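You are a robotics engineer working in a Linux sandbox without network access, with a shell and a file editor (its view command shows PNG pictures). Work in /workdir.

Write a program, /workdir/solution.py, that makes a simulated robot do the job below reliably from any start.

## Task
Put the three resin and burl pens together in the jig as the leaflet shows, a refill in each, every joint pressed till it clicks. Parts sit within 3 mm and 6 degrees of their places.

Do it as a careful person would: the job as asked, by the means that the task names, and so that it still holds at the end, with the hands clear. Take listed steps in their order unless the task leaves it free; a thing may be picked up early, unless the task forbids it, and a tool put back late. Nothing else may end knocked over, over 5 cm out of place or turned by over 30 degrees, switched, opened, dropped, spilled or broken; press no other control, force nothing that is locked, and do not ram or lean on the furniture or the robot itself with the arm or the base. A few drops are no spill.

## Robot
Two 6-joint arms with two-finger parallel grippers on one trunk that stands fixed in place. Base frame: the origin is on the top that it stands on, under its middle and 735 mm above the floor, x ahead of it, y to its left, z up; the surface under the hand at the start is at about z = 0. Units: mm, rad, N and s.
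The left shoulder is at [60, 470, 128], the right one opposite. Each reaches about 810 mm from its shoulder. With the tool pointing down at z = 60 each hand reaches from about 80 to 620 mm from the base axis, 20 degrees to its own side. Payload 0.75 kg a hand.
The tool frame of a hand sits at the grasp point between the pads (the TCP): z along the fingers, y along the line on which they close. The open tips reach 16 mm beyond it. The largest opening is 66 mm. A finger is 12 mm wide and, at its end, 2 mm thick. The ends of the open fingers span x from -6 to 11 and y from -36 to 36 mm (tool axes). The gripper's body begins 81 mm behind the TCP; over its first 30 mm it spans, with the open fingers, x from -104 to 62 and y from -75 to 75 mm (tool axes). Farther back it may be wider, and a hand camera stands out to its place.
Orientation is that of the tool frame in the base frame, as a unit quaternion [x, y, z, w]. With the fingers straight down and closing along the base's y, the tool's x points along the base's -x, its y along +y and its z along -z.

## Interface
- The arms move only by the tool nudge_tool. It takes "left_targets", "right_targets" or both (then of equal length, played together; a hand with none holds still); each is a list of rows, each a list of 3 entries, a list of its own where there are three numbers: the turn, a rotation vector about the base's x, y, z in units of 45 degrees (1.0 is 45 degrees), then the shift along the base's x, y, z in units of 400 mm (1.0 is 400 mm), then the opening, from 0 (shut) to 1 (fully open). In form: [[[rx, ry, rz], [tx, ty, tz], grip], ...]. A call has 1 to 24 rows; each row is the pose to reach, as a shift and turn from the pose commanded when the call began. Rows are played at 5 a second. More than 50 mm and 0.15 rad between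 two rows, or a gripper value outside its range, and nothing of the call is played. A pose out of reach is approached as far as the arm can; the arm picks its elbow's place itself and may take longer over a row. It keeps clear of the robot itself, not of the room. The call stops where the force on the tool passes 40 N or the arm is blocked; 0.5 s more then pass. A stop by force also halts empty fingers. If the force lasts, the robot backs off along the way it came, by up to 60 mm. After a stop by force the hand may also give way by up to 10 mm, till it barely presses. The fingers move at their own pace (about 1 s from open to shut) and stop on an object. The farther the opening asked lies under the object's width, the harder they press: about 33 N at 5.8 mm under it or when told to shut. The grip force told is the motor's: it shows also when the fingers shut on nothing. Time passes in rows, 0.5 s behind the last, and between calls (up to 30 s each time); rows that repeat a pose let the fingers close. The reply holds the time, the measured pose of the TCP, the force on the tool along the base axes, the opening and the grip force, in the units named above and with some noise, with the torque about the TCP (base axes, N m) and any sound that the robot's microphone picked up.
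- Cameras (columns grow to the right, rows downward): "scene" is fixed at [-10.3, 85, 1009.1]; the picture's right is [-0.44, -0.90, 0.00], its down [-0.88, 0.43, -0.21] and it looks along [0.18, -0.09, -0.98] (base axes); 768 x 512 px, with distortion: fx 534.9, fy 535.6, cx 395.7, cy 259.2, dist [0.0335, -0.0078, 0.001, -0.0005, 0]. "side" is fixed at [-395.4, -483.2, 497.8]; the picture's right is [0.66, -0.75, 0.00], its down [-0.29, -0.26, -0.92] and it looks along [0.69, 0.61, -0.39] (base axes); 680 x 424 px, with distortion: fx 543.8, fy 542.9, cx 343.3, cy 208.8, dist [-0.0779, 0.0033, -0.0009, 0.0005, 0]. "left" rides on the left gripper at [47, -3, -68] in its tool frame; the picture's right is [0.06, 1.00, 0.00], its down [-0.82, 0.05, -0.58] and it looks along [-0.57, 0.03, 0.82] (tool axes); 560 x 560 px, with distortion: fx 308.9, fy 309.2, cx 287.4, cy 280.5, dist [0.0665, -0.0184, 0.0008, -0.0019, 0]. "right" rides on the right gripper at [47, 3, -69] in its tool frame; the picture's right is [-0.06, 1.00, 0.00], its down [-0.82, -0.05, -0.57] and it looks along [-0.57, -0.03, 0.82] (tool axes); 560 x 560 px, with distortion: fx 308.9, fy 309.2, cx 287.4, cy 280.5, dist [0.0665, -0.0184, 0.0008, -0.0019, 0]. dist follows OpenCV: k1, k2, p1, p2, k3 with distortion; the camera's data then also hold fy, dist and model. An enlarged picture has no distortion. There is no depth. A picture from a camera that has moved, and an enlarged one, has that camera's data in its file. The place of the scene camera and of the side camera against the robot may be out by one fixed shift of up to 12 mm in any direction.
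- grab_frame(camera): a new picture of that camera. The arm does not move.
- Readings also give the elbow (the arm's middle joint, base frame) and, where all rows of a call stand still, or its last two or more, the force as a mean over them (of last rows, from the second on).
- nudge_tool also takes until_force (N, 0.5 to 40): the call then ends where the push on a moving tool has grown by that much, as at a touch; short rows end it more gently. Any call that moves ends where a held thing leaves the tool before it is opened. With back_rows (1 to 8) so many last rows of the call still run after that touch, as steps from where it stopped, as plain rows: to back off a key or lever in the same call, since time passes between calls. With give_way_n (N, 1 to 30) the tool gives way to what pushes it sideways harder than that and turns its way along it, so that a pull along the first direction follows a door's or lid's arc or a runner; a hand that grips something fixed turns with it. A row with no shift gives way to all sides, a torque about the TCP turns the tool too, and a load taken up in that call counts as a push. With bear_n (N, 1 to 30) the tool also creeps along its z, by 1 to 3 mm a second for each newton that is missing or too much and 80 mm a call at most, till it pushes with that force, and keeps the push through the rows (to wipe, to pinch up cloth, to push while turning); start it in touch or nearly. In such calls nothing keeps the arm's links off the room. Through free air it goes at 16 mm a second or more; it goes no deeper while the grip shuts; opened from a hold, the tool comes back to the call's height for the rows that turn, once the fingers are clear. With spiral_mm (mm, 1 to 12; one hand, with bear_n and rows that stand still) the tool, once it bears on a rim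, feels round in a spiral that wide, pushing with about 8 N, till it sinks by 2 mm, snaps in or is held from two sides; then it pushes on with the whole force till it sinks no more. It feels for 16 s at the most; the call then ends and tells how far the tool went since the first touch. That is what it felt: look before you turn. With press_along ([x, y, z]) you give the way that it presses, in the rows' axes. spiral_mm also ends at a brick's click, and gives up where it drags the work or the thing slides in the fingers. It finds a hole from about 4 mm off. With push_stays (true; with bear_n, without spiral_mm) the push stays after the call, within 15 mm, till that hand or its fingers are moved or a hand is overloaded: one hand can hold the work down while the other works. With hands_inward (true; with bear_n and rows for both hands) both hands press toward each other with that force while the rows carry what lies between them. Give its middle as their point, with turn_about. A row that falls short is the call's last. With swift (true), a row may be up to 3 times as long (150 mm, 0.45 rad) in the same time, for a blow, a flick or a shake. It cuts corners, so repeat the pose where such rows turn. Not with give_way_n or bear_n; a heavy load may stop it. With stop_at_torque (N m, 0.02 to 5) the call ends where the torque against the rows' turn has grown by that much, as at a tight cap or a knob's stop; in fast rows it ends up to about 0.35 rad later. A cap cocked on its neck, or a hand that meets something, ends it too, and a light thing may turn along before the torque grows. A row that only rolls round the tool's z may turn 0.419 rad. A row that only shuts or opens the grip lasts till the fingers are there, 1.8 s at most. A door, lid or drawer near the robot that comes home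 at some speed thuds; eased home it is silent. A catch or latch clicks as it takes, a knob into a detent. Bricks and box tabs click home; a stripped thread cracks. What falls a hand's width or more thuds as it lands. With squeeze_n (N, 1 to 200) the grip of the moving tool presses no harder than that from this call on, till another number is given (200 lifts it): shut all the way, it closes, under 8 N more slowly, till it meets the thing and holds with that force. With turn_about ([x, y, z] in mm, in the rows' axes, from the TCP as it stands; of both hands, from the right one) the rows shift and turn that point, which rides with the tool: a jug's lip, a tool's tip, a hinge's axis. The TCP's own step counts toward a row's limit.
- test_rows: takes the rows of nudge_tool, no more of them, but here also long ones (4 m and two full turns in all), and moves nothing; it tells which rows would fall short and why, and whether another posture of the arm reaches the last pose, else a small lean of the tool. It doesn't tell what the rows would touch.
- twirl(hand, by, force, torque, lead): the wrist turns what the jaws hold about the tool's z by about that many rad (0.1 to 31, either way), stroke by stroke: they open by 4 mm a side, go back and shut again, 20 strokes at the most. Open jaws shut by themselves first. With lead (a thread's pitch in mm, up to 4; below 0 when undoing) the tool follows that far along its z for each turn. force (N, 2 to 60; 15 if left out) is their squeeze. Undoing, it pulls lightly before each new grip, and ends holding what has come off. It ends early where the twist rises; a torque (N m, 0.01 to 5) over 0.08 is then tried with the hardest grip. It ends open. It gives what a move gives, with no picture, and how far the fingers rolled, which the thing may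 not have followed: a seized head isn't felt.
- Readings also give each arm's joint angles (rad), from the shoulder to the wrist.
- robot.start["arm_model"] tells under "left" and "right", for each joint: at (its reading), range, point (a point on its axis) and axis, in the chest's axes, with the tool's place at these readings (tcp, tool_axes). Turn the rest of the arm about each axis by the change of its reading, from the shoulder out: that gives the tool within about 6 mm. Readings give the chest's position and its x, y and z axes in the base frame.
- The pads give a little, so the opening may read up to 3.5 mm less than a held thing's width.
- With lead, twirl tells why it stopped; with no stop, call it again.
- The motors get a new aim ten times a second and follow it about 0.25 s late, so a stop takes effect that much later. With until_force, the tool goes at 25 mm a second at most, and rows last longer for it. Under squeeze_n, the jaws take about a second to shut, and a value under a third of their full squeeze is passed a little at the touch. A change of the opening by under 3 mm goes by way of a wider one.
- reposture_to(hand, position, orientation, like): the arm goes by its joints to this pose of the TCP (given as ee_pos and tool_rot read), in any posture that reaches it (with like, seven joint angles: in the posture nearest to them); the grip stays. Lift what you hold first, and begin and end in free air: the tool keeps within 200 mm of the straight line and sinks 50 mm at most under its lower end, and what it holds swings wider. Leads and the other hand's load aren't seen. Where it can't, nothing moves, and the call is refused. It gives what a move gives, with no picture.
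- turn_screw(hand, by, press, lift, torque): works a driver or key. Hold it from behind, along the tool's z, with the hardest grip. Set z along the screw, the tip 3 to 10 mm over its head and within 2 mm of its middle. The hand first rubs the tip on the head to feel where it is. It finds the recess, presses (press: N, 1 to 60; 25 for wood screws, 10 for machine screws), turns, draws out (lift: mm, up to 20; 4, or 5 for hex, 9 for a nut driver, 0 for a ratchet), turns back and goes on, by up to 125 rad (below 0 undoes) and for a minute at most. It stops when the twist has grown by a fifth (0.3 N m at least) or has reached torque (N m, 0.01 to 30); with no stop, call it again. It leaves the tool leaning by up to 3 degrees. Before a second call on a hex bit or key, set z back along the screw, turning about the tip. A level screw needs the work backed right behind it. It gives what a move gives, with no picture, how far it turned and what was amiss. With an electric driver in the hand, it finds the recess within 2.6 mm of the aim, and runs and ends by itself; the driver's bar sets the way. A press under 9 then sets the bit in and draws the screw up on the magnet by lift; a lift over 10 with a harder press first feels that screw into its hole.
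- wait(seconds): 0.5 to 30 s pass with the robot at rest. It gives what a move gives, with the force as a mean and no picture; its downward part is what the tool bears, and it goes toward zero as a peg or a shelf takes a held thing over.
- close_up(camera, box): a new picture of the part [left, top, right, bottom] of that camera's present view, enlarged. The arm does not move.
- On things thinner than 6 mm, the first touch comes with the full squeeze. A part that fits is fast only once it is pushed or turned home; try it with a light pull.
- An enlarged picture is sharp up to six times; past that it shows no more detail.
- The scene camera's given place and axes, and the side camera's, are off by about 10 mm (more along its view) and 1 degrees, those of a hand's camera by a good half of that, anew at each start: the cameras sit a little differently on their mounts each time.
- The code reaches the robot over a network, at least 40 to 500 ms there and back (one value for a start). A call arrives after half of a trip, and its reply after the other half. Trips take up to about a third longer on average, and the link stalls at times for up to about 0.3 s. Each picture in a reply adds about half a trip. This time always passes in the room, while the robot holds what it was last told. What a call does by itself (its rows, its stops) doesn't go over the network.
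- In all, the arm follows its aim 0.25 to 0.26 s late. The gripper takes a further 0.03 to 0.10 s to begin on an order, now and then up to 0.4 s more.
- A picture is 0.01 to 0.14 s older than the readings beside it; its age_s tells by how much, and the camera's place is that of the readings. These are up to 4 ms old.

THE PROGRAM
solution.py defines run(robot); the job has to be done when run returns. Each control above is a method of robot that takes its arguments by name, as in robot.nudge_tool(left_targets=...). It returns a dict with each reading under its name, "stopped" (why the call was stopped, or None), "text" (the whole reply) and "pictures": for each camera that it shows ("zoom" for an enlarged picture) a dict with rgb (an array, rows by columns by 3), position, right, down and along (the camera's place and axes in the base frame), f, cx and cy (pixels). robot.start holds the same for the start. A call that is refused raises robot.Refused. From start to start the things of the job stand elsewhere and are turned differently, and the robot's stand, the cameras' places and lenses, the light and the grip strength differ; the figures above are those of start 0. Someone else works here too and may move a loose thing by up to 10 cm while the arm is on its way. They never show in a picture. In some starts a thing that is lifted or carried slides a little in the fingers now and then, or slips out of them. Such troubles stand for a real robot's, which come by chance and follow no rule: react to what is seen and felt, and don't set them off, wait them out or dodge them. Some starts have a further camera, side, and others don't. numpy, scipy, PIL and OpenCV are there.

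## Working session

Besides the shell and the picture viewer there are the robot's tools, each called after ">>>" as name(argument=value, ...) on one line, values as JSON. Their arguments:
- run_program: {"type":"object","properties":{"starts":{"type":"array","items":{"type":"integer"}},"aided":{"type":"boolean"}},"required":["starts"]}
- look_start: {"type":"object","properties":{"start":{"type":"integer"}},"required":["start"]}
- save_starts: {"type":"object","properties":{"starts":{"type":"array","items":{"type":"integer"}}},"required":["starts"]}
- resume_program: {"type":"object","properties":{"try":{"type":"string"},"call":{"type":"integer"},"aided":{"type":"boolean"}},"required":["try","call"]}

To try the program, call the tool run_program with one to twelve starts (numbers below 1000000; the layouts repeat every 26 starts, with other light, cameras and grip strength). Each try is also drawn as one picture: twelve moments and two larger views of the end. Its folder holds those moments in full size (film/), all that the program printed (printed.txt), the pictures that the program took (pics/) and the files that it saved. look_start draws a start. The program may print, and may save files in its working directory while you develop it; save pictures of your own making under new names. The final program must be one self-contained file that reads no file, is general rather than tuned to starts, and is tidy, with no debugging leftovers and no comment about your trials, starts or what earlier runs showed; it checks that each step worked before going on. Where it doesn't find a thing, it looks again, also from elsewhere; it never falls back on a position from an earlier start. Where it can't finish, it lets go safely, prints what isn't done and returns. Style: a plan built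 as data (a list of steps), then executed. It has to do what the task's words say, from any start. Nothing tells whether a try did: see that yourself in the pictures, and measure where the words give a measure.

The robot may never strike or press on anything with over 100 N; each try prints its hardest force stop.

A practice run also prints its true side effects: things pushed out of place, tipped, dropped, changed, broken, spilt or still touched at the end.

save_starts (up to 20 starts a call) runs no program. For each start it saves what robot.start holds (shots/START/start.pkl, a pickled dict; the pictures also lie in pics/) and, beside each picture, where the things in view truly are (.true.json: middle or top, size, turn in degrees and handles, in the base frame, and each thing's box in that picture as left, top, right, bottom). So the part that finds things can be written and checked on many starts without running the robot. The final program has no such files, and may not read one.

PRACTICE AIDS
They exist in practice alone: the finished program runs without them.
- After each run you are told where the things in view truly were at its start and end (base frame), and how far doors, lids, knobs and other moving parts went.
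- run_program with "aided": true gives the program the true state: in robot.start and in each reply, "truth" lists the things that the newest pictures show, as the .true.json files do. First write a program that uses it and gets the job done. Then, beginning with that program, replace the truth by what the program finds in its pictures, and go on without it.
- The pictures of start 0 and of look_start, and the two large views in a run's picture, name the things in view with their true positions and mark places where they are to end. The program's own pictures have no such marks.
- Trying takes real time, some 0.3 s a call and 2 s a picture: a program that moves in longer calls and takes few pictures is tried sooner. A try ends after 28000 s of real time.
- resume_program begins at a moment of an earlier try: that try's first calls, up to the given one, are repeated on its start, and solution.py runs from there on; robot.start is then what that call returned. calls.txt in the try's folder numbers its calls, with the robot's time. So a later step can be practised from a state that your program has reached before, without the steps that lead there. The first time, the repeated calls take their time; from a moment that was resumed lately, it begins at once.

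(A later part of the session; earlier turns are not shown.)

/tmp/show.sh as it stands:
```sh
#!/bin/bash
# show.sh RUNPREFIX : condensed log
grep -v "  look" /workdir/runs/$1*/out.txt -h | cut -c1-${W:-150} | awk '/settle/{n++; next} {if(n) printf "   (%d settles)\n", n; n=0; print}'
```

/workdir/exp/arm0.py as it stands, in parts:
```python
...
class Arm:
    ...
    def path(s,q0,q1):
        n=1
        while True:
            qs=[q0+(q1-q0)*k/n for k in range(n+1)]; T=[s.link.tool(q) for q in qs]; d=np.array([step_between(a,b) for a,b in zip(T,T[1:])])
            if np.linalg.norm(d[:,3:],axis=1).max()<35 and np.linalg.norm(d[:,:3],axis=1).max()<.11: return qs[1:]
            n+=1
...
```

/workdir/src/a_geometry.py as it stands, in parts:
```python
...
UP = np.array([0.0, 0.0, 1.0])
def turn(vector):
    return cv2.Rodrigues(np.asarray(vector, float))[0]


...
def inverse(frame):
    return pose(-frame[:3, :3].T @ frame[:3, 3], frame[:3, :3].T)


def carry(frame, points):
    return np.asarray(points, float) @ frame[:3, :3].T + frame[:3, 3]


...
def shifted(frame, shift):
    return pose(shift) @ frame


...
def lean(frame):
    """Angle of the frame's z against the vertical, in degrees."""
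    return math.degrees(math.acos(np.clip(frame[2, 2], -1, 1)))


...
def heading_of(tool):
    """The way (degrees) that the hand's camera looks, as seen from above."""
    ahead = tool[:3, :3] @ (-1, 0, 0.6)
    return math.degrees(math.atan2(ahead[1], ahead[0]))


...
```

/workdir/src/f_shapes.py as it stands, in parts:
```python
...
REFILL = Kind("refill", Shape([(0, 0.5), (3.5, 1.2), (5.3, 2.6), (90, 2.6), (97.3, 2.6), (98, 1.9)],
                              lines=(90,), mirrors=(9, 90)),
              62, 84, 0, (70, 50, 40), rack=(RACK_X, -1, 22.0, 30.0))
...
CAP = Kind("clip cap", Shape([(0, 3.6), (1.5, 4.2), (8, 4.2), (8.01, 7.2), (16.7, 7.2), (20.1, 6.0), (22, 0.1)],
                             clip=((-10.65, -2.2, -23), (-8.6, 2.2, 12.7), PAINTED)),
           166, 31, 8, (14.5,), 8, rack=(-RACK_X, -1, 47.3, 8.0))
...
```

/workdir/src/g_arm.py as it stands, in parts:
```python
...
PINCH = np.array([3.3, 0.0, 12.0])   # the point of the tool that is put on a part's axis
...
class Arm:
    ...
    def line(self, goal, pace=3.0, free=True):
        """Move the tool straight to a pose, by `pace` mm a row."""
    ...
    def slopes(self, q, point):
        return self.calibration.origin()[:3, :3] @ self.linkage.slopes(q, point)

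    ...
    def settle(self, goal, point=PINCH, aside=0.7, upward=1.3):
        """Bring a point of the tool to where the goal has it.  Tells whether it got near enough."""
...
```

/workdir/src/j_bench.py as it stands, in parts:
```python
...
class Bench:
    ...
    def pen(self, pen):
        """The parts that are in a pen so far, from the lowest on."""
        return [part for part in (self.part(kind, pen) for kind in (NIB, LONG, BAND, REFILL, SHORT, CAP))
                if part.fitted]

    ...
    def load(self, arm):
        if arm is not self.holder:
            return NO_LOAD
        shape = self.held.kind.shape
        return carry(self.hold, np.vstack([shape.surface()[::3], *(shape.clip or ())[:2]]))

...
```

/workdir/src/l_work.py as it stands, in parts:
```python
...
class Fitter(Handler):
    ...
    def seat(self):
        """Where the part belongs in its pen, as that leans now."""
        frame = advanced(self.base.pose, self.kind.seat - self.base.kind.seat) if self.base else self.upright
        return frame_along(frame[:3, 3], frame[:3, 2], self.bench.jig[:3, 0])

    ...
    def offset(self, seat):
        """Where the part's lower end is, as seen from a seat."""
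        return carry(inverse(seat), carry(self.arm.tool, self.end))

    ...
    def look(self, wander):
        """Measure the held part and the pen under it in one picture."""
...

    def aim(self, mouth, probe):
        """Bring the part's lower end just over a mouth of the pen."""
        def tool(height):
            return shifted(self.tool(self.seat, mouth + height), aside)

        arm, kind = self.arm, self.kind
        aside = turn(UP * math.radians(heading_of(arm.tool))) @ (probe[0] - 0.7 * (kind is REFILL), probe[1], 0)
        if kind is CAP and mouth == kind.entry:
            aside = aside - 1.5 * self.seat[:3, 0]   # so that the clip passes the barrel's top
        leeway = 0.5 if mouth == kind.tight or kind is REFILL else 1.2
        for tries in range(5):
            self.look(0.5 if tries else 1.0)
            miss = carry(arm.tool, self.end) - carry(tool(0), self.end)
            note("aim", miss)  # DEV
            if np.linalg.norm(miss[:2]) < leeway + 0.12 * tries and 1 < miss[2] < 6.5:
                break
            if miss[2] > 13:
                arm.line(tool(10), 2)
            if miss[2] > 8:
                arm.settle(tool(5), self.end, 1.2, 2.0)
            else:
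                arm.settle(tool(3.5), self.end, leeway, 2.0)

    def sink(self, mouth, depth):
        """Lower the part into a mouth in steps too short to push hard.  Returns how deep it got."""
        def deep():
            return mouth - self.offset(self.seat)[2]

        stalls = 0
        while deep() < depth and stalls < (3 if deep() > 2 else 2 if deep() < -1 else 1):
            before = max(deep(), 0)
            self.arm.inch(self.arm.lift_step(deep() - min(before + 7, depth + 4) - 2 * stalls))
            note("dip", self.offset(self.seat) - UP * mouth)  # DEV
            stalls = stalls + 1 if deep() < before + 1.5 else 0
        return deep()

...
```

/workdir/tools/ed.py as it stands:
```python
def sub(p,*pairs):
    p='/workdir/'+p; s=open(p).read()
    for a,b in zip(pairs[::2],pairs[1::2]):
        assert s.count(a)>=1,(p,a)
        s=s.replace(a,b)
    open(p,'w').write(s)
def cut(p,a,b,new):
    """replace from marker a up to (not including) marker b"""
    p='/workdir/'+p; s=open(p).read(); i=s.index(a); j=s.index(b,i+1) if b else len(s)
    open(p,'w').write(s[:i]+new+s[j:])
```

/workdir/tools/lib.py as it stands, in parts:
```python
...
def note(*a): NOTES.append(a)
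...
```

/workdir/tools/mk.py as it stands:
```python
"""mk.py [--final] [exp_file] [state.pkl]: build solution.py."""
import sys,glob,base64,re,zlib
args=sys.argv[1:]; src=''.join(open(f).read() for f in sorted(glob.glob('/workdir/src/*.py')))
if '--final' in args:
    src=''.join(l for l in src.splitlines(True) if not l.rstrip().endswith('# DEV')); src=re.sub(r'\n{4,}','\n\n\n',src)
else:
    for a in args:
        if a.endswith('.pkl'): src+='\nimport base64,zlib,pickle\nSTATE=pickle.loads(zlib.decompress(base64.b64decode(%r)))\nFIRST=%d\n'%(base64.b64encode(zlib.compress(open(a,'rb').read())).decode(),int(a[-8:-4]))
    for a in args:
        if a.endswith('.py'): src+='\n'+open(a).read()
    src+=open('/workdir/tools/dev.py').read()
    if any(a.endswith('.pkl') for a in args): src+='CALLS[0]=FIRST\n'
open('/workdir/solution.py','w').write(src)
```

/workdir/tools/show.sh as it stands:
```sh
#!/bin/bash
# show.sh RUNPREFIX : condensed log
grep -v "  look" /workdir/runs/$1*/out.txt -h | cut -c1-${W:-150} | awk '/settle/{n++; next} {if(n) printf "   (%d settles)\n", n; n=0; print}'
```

```bash
cd /workdir && W=130 tools/show.sh 039
```

```text
== checkpoint 611 gold clip cap cpu 0
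   take gold clip cap right (np.float64(17.051329814649897), 36, 26) roll 0 cost 3.14
   fit 615 gold clip cap 85/120 [ -72.9 -212.    47.2] axis [-0.1  0.5] moved [ 0.   0.2 -0.1]
   fit 617 gold clip cap 73/91 [ -72.7 -211.3   47.6] axis [-0.1 -0.2] moved [0.2 0.4 0.4]
   (2 settles)
   width 12.9 hold error [0.4 0.3 0.1]
== checkpoint 622 gold clip cap held cpu 1
   put roll 0 cost 0.63
   fit 625 held gold clip cap 61/72 [-19.3  -6.1 274.6] axis [10.8  5.2] change [-0.1  0.2  1. ] [-0.  -0.  -0.3]
   fit 625 jig 19/25 [ 0.1 -0.1 -0. ] axis [0. 0.] 0.0
   fit 626 teal short barrel 108/129 [-18.8  62.6 131.3] axis [ 0.1 -0.1] moved [0.  0.5 0. ]
   put roll 0 cost 0.75
   fit 628 held gold clip cap 69/100 [-17.5  61.6 211.3] axis [ 0.3 -0. ] change [-0.2  0.1 -0.4] [ 0.1 -0.  -0.2]
   fit 628 teal short barrel 100/121 [-18.8  62.8 131.1] axis [ 0.3 -0.2] moved [ 0.2  0.2 -0.1]
   aim [ 2.5 -1.1 15.2]
   (2 settles)
   fit 631 held gold clip cap 75/101 [-20.5  63.3 200.9] axis [0.3 0.2] change [ 0.1 -0.2  0.1] [ 0.1  0.1 -0. ]
   fit 631 teal short barrel 99/130 [-18.8  63.  131.1] axis [ 0.4 -0.2] moved [0.  0.1 0. ]
   aim [-0.6  0.6  4.7]
   dip [-2.2  1.  -4.7]
   dip [ -1.7   2.1 -10.2]
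   fit 634 held gold clip cap 75/101 [-20.3  65.1 186.2] axis [0.8 1.6] change [0.  0.1 0.4] [-0.1 -0.   0. ]
   fit 634 teal short barrel 93/129 [-18.8  62.9 131.3] axis [ 0.5 -0.2] moved [ 0.1 -0.1  0.1]
   aim [-1.9  2.3 12.9]
   (5 settles)
   fit 639 held gold clip cap 81/101 [-18.4  63.  180.2] axis [0.7 2.5] change [0.2 0.  0.3] [0. 0. 0.]
   fit 639 teal short barrel 94/124 [-18.8  62.6 131.3] axis [ 0.5 -0.2] moved [ 0.  -0.3  0. ]
   aim [0.  0.5 6.9]
   (9 settles)
   fit 648 held gold clip cap 82/102 [-18.   62.5 178.2] axis [0.9 2.8] change [0.  0.  0.2] [-0.  0. -0.]
   fit 648 teal short barrel 92/116 [-18.6  62.5 131.3] axis [ 0.6 -0.1] moved [ 0.2 -0.1  0. ]
   aim [0.2 0.  4.8]
   dip [ 0.  -1.1 -3.4]
   bear 3 [ 4.3 -0.2  0.1] [-0.3  0.9] [  4.2 -18.1  16.7   7.5 -11.8   4.5] 12.9
   ! call 651 ['heard: snap'] None
   bear 6 [ 3.7 -0.6 -1. ] [-0.5  0.5] [ 2.8 -8.9  7.4  9.7 -5.8  0.4] 12.9
   ! call 652 ['heard: pop'] None
   bear 8 [ 2.7 -1.3 -1.3] [-0.2  0.4] [ 3.1 -4.8  5.2  4.2 -7.2  1.7] 12.9
   bear 6 [ 1.6 -1.5 -1.1] [-0.1  0.4] [ 1.4 -4.   5.6  4.  -9.9  0.1] 12.9
   ! call 654 ['heard: snap'] None
   bear 3 [ 1.2 -0.4 -1.1] [-0.2  0.1] [ 0.7 -2.4  1.4  4.  -2.2 -2.2] 12.9
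   bear 0 [ 1.1 -0.6 -0.9] [-0.2  0.2] [ 0.5 -2.3  1.8  4.1 -3.6 -2.3] 12.9
   (13 settles)
   fit 670 gold clip cap 71/89 [-19.9  62.7 165.8] axis [-0.5  0.3] moved [-1.1  0.8 -0.2]
   stands [-1.1  0.8 -0.2]
== checkpoint 670 silver clip cap cpu 1
   take silver clip cap right (np.float64(16.509886038872143), 24, 26) roll 0 cost 2.21
   fit 674 silver clip cap 77/121 [ -73.1 -263.7   47.3] axis [ 0.2 -0. ] moved [-0.1  0.3 -0. ]
   fit 676 silver clip cap 80/93 [ -72.6 -263.3   47.6] axis [-0.1 -0.2] moved [0.4 0.4 0.3]
   (1 settles)
   width 12.9 hold error [-0.5  0.1 -0.9]
== checkpoint 680 silver clip cap held cpu 2
   put roll 0 cost 0.35
   fit 683 held silver clip cap 55/69 [ -2.8 -62.5 278.2] axis [10.9  5.5] change [-0.4  0.   2.8] [-0.6 -0.4 -0.4]
   fit 683 jig 97/108 [0. 0. 0.] axis [-0.  0.] 0.0
   fit 684 red short barrel 118/129 [-18.8   0.3 131.6] axis [ 0.  -0.5] moved [0.2 1.3 0.1]
   put roll 0 cost 0.39
   fit 686 held silver clip cap 67/97 [-18.3   0.4 214.4] axis [-0.  -0.8] change [0.2 0.  0.1] [-0.   0.1 -0.1]
   fit 686 red short barrel 107/129 [-18.5   0.4 131.2] axis [ 0.1 -0.6] moved [ 0.3  0.1 -0.4]
   aim [ 1.6  0.7 18.3]
   (3 settles)
   fit 690 held silver clip cap 68/98 [-19.6   0.2 202.4] axis [ 0.  -0.2] change [-0. -0.  0.] [ 0.  0. -0.]
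   fit 690 red short barrel 101/129 [-18.3   0.5 131.1] axis [ 0.1 -0.6] moved [ 0.2  0.1 -0.1]
   aim [0.1 0.4 6.3]
   dip [-1.7  1.9 -5.9]
   dip [-1.3  1.8 -5.3]
   dip [-1.9  1.  -9.5]
   fit 694 held silver clip cap 68/99 [-20.3   1.8 186.8] axis [0.7 1.5] change [0.  0.  0.2] [-0.  0.  0.]
   fit 694 red short barrel 93/128 [-18.3   0.2 131.1] axis [ 0.1 -0.5] moved [-0.  -0.2 -0.1]
   aim [-2.   2.  13.7]
   (2 settles)
   fit 697 held silver clip cap 70/98 [-18.3  -1.  180.2] axis [0.1 0.1] change [-0.2 -0.   0.2] [-0. -0.  0.]
   fit 697 red short barrel 91/116 [-18.4   0.5 131.1] axis [ 0.3 -0.5] moved [0.  0.3 0. ]
   aim [-0.1 -1.1  7.1]
   (11 settles)
   fit 708 held silver clip cap 79/99 [-18.5   0.6 177.2] axis [ 0.  -0.2] change [ 0.1 -0.   0.3] [-0. -0. -0.]
   fit 708 red short barrel 92/112 [-18.5   0.6 131.1] axis [ 0.3 -0.6] moved [-0.  0.  0.]
   aim [-0.2  0.4  4.1]
   dip [-0.7 -1.5 -2.9]
   bear 3 [1.3 0.3 0.2] [-0.   0.7] [ -0.5 -10.8   5.3   4.6  -7.4   3.1] 12.5
   bear 6 [ 1.5 -2.  -0.1] [-0.2  0.5] [ 2.2  0.2 -4.   3.3 -1.9  7.7] 12.5
   ! call 712 ['heard: snap'] None
   bear 9 [ 1.4 -1.4 -0.9] [-0.2  0.4] [ 1.3  0.3 -6.5  4.9  2.   3. ] 12.5
   ! call 713 ['heard: pop'] None
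   bear 11 [ 0.8 -1.9 -1.2] [-0.   0.4] [ 1.2  0.3 -4.1  2.6 -2.9 -1. ] 12.5
   bear 9 [ 0.6 -2.2 -1.3] [0.  0.4] [ 1.2  0.2 -2.8  2.5 -6.  -2.6] 12.5
   ! call 715 ['heard: snap'] None
   bear 3 [ 0.3  0.  -1.1] [ 0.1 -0.1] [ 1.   0.2 -2.2 -1.2  2.8 -0.5] 12.5
   bear 0 [ 0.  -1.4 -1. ] [0.2 0.3] [ 1.1 -0.3 -1.  -1.1 -5.1 -0.8] 12.5
   (4 settles)
   fit 722 silver clip cap 81/91 [-19.5   0.9 165.7] axis [-0.2  0.4] moved [-0.6  1.  -0.3]
   stands [-0.6  1.  -0.3]
== checkpoint 722 black clip cap cpu 3
   take black clip cap right (np.float64(14.7), 0, 0) roll 0 cost 1.1
   fit 726 black clip cap 87/125 [ -73.  -160.1   47.2] axis [-0.1  0.2] moved [-0.1 -0.  -0.1]
   fit 728 black clip cap 85/95 [ -72.7 -159.6   47.2] axis [0.  0.1] moved [ 0.4  0.5 -0. ]
   (3 settles)
   width 12.9 hold error [-0.  -0.1  0.2]
== checkpoint 734 black clip cap held cpu 3
   put roll 0 cost 0.65
   fit 737 held black clip cap 39/51 [ -21.2 -123.9  279.6] axis [-11.2  -0.2] change [ 0.1  0.7 -0.2] [-0.7  0.1  0.5]
   fit 737 jig 57/63 [-0.  -0.1  0.1] axis [-0. -0.] 0.0
   fit 738 purple short barrel 111/128 [-18.6 -62.2 131.6] axis [ 0.2 -0.4] moved [-0.2 -0.2 -0.1]
   put roll 0 cost 0.64
   fit 740 held black clip cap 54/66 [-17.8 -61.7 221.4] axis [ 0.  -0.8] change [-0.   0.1 -0.1] [-0.  -0.  -0.1]
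   fit 740 purple short barrel 107/128 [-18.7 -62.2 131.5] axis [ 0.3 -0.5] moved [-0.1 -0.  -0.1]
   aim [ 2.1  1.  24.9]
   (3 settles)
   fit 744 held black clip cap 57/70 [-20.5 -62.5 203. ] axis [ 0.  -0.3] change [ 0.2 -0.7  0.4] [ 0.3  0.  -0.1]
   fit 744 purple short barrel 93/123 [-18.8 -62.  131.5] axis [ 0.3 -0.5] moved [-0.1  0.2  0. ]
   aim [-0.5  0.1  6.5]
   dip [-1.3  1.  -3.2]
   dip [ -0.    3.3 -11.4]
   fit 747 held black clip cap 55/70 [-18.4 -59.1 185. ] axis [0.7 1.3] change [ 0.1 -0.1  0.2] [-0.   0.   0.1]
   fit 747 purple short barrel 87/107 [-18.7 -62.3 131.4] axis [ 0.3 -0.4] moved [ 0.2 -0.2 -0. ]
   aim [ 0.1  3.5 11.6]
   (10 settles)
   fit 757 held black clip cap 62/71 [-18.2 -63.  178.3] axis [1.4 3.6] change [-0.1  0.  -0.2] [ 0. -0. -0.]
   fit 757 purple short barrel 67/94 [-18.4 -62.  131.5] axis [ 0.4 -0.4] moved [0.3 0.3 0. ]
   aim [-0.1 -0.7  4.9]
   (3 settles)
   fit 760 held black clip cap 55/70 [-18.  -62.6 178.7] axis [1.5 3.5] change [ 0.   0.2 -0. ] [-0.  0. -0.]
   fit 760 purple short barrel 72/97 [-18.5 -61.9 131.5] axis [ 0.4 -0.4] moved [-0.1  0.1  0. ]
   aim [ 0.2 -0.4  5.2]
   dip [ 0.5 -0.2  0. ]
   bear 3 [2.  1.1 7.1] [1.5 3.4] [ 0.5 -5.4  7.9  0.2  0.7  0.3] 12.9
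   bear 6 [2.1 1.1 7. ] [1.4 3.3] [ 0.5 -4.2  7.1  0.2  1.8  0.3] 12.9
   bear 9 [ 1.2 -0.2  6.8] [1.6 3.6] [ 0.2 -3.2  4.5  0.1 -2.5  0.3] 12.9
   bear 0 [ 1.2 -0.4  7.2] [1.6 3.6] [ 0.2 -2.9  6.3  0.1 -4.9  0.3] 12.9
   fit 767 held black clip cap 57/68 [-17.9 -62.7 178.3] axis [1.4 3. ] change [-0.   0.2 -0.2] [-0.1 -0.   0. ]
   fit 767 purple short barrel 68/97 [-18.5 -61.9 131.5] axis [ 0.4 -0. ] moved [ 0.   0.2 -0. ]
   aim [ 0.3 -0.7  4.8]
   (11 settles)
   fit 778 held black clip cap 59/71 [-17.6 -62.5 177.7] axis [1.2 3.3] change [-0.1 -0.4  0.1] [ 0.1 -0.   0. ]
   fit 778 purple short barrel 77/97 [-18.5 -62.3 131.5] axis [0.4 0.1] moved [-0.  -0.3 -0. ]
   aim [ 0.6 -0.2  4.2]
   (2 settles)
   fit 780 held black clip cap 57/68 [-17.4 -62.3 178. ] axis [1.1 3.3] change [-0. -0.  0.] [ 0. -0. -0.]
   fit 780 purple short barrel 75/98 [-18.4 -62.2 131.4] axis [0.5 0.1] moved [ 0.1  0.  -0. ]
   aim [ 0.7 -0.1  4.5]
   dip [ 0.8  0.7 -2.2]
   bear 3 [2.3 1.3 0.2] [1.4 3.8] [ -0.1 -15.7   9.2  -0.   -2.8   0.4] 12.9
   ! call 783 ['heard: snap'] None
   bear 6 [ 0.4  1.3 -0.7] [0.1 0.2] [-0.6 -9.6 10.4  0.2 -5.2  3.5] 12.9
   bear 8 [ 0.3  1.2 -0.9] [-0. -0.] [-0.7 -4.5  5.   0.1 -0.1  3.5] 12.9
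   bear 6 [ 0.3  1.1 -0.9] [-0. -0.] [-0.6 -4.5  5.4  0.2 -0.8  1.5] 12.9
   bear 3 [ 0.2  0.9 -0.7] [-0. -0.] [-0.5 -3.5  4.3  0.2 -0.3  1.5] 12.9
   bear 0 [ 0.3  0.9 -0.5] [-0. -0.] [-0.3 -3.1  3.7  0.3  0.2  1.5] 12.9
   (2 settles)
   fit 791 black clip cap 86/96 [-19.2 -62.8 165.4] axis [-0.  -0.1] moved [-0.2 -0.8 -0.6]
   stands [-0.2 -0.8 -0.6]
All three pens are done.
```

```bash
cd /workdir && cat > tools/lifts.py <<'E'
import pickle,sys
sys.path.insert(0,'/workdir/tools')
from lib import *
np.set_printoptions(precision=1)
for r in sys.argv[1:]:
  for f in glob.glob('/workdir/runs/'+r+'*/log.pkl'):
    L=[e for e in pickle.load(open(f,'rb')) if e['kind']=='move']
    for a,b in zip(L,L[1:]):
        if a['hand']!=b['hand']: continue
        d=b['cmd']-a['cmd']
        if abs(d[1])>0.003 and np.abs(np.delete(d,1)).max()<1e-9:
            print(b['call'],b['hand'][0],'dcmd %.1f'%(d[1]*1e3),'dq',(b['q']-a['q'])*1e3,'before',(a['cmd']-a['q'])*1e3,'after',(b['cmd']-b['q'])*1e3,'move',carry(b['tool'],PINCH)-carry(a['tool'],PINCH))
E
python3 tools/lifts.py 039 | cut -c1-200
```

```text
632 r dcmd 19.9 dq [-0.2 16.8 -3.7  3.4  4.3 -3. ] before [ -1.8 -21.3 -16.4  -3.7  -1.1  -1.2] after [ -1.6 -18.2 -12.7  -7.1  -5.4   1.8] move [-0.2  1.1 -9.1]
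633 r dcmd 5.6 dq [-0.5 10.6 -1.7 -0.1 -1.4  0. ] before [ -1.6 -18.2 -12.7  -7.1  -5.4   1.8] after [ -1.1 -23.1 -11.   -7.   -4.    1.8] move [ 0.5  1.2 -5.5]
635 r dcmd 12.2 dq [ 0.2  6.9 -5.9 -2.1  3.1 -4. ] before [ -1.1 -23.1 -11.   -7.   -4.    1.8] after [ -1.3 -17.8  -5.1  -4.9  -7.1   5.8] move [ 0.5  0.6 -1.9]
636 r dcmd 3.9 dq [-0.3  4.9  0.3 -1.  -1.6  7. ] before [ -1.3 -17.8  -5.1  -4.9  -7.1   5.8] after [ -1.  -18.8  -5.4  -3.9  -5.5  -1.2] move [ 0.4  0.5 -2.8]
640 r dcmd 4.7 dq [-0.6  6.6 -4.1  0.4  9.1  0. ] before [ -0.7 -21.6 -14.   -3.7   0.7  -1.2] after [ -0.1 -23.6  -9.9  -4.1  -8.4  -1.2] move [ 0.2 -0.9 -3. ]
649 r dcmd 15.4 dq [ 0.2 12.5  0.4  0.2  7.1  0. ] before [  0.  -22.3 -10.4  -4.1   0.5  -1.2] after [ -0.2 -19.4 -10.8  -4.3  -6.6  -1.2] move [-0.2 -0.7 -7.9]
688 r dcmd 10.5 dq [-0.2  0.3  1.2 -0.   7.   0. ] before [  0.2 -27.9  -5.2  -2.7  -1.   -0.6] after [  0.4 -17.7  -6.5  -2.7  -8.   -0.6] move [-0.3 -1.6 -1. ]
691 r dcmd 22.8 dq [ 0.3 22.   0.5  2.2 -2.1  0. ] before [  0.5 -20.3  -9.2  -0.7  -5.1  -0.6] after [  0.2 -19.5  -9.7  -2.9  -3.   -0.6] move [  0.    2.4 -12. ]
692 r dcmd 4.2 dq [ 0.1  2.1 -5.4 -2.   5.1  0. ] before [  0.2 -19.5  -9.7  -2.9  -3.   -0.6] after [  0.  -17.3  -4.3  -1.   -8.   -0.6] move [ 0.3 -0.1  0.6]
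693 r dcmd 6.9 dq [-0.1  4.4  5.   1.9  0.9  0. ] before [  0.  -17.3  -4.3  -1.   -8.   -0.6] after [  0.1 -14.7  -9.3  -2.9  -8.9  -0.6] move [-0.5 -0.5 -4.2]
696 r dcmd 8.0 dq [ 0.3  0.5  5.  -0.9  1.8  0. ] before [  1.5 -25.4  -5.8  -4.2  -2.8   0.9] after [  1.1 -17.8 -10.9  -3.3  -4.6   0.9] move [-0.3 -1.2 -2.1]
709 r dcmd 13.0 dq [ 0.2 10.3  2.9  0.   7.3  0. ] before [  0.8 -21.1  -6.6  -5.7  -0.7   0.9] after [  0.7 -18.4  -9.5  -5.7  -7.9   0.9] move [-0.4 -1.3 -6.9]
742 r dcmd 6.5 dq [-0.5  6.  -3.2  0.2 -1.6  0. ] before [ -1.2 -18.9 -14.2  -5.3  -3.1  -2.5] after [ -0.7 -18.4 -11.   -5.5  -1.6  -2.5] move [ 0.8  1.1 -2. ]
745 r dcmd 25.6 dq [-0.3 22.8 -4.  -0.1  5.1  0. ] before [ -0.6 -17.5 -10.8  -5.4  -3.   -2.5] after [ -0.3 -14.7  -6.8  -5.3  -8.1  -2.5] move [ 0.8  1.3 -9.8]
746 r dcmd 8.6 dq [-0.2 16.1  1.6 -0.1 -8.5  0. ] before [ -0.3 -14.7  -6.8  -5.3  -8.1  -2.5] after [ -0.1 -22.1  -8.3  -5.2   0.4  -2.5] move [ 1.3  2.4 -8.3]
748 r dcmd 12.9 dq [-0.1  9.7  1.7 -0.   6.9  0. ] before [ -0.1 -22.1  -8.3  -5.2   0.4  -2.5] after [ -0.  -19.  -10.1  -5.2  -6.5  -2.5] move [-0.4 -1.  -5.1]
751 r dcmd 5.7 dq [ 0.1  3.2 -0.1  0.  -6.6  0. ] before [ -0.  -20.6  -4.9   2.1  -6.9  -0.5] after [ -0.2 -18.1  -4.8   2.   -0.3  -0.5] move [ 0.7  1.5 -1.6]
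755 r dcmd 6.1 dq [-0.2  2.6 -2.4 -0.1 -4.5  0. ] before [ -2.  -23.4  -6.8  -1.2  -6.3  -0.5] after [ -1.8 -19.8  -4.4  -1.2  -1.8  -0.5] move [ 0.8  1.3 -0.6]
761 r dcmd 20.8 dq [-0.2 11.9 -1.1 -0.1  1.9  0. ] before [ -1.5 -22.   -9.1  -1.3  -4.3  -0.5] after [ -1.3 -13.1  -8.   -1.3  -6.2  -0.5] move [ 0.3  0.4 -5.4]
766 r dcmd -10.0 dq [ -0.3 -10.8   0.8  -0.1  -1.3   0. ] before [ -0.5 -23.5  -5.   -1.9  -5.9  -0.8] after [ -0.2 -22.7  -5.8  -1.8  -4.6  -0.8] move [-0.1 -0.5  5. ]
781 r dcmd 18.3 dq [-0.2 15.7 -1.9 -0.1  0.3  0. ] before [ -0.6 -20.5 -12.5  -0.5  -3.   -0.8] after [ -0.4 -17.9 -10.6  -0.4  -3.3  -0.8] move [ 0.7  1.  -7.1]
```

```bash
cd /workdir && python3 - <<'E'
import sys; sys.path.insert(0,'tools')
from ed import *
cut('src/l_work.py','    def aim(self, mouth, probe):','    def sink','''    def aim(self, mouth, probe):
        """Bring the part's lower end to where the shoulder's swing will take it into a mouth of the pen."""
        def tool(height):
            swing = arm.slopes(arm.q, self.end)[:, 1]
            return shifted(self.tool(self.seat, mouth), aside + height * swing / swing[2])

        arm, kind = self.arm, self.kind
        aside = turn(UP * math.radians(heading_of(arm.tool))) @ (probe[0] - 0.7 * (kind is REFILL), probe[1], 0)
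        if kind is CAP and mouth == kind.entry:
            aside = aside - 1.5 * self.seat[:3, 0]   # so that the clip passes the barrel's top
        leeway = 0.6 if mouth == kind.tight or kind is REFILL else 1.2
        for tries in range(5):
            self.look(0.5 if tries else 1.0)
            height = self.offset(self.seat)[2] - mouth
            miss = np.linalg.norm(carry(arm.tool, self.end) - carry(tool(height), self.end))
            askew = lean(inverse(self.upright) @ arm.tool @ self.bench.hold) > 1.3 + 0.4 * tries
            note("aim", round(miss, 1), round(height, 1), "askew" * askew)  # DEV
            if miss < leeway + 0.12 * tries and 1 < height < 6.5 and not askew:
                break
            if height > 11 or askew:
                upright = self.tool(self.upright, mouth)
                arm.line(shifted(upright, carry(tool(8), self.end) - carry(upright, self.end)), 2)
            arm.settle(tool(4), self.end, 1.0 if height > 11 else leeway, 2.2)

''')
E
python3 tools/mk.py
```

```text
(no output)
```

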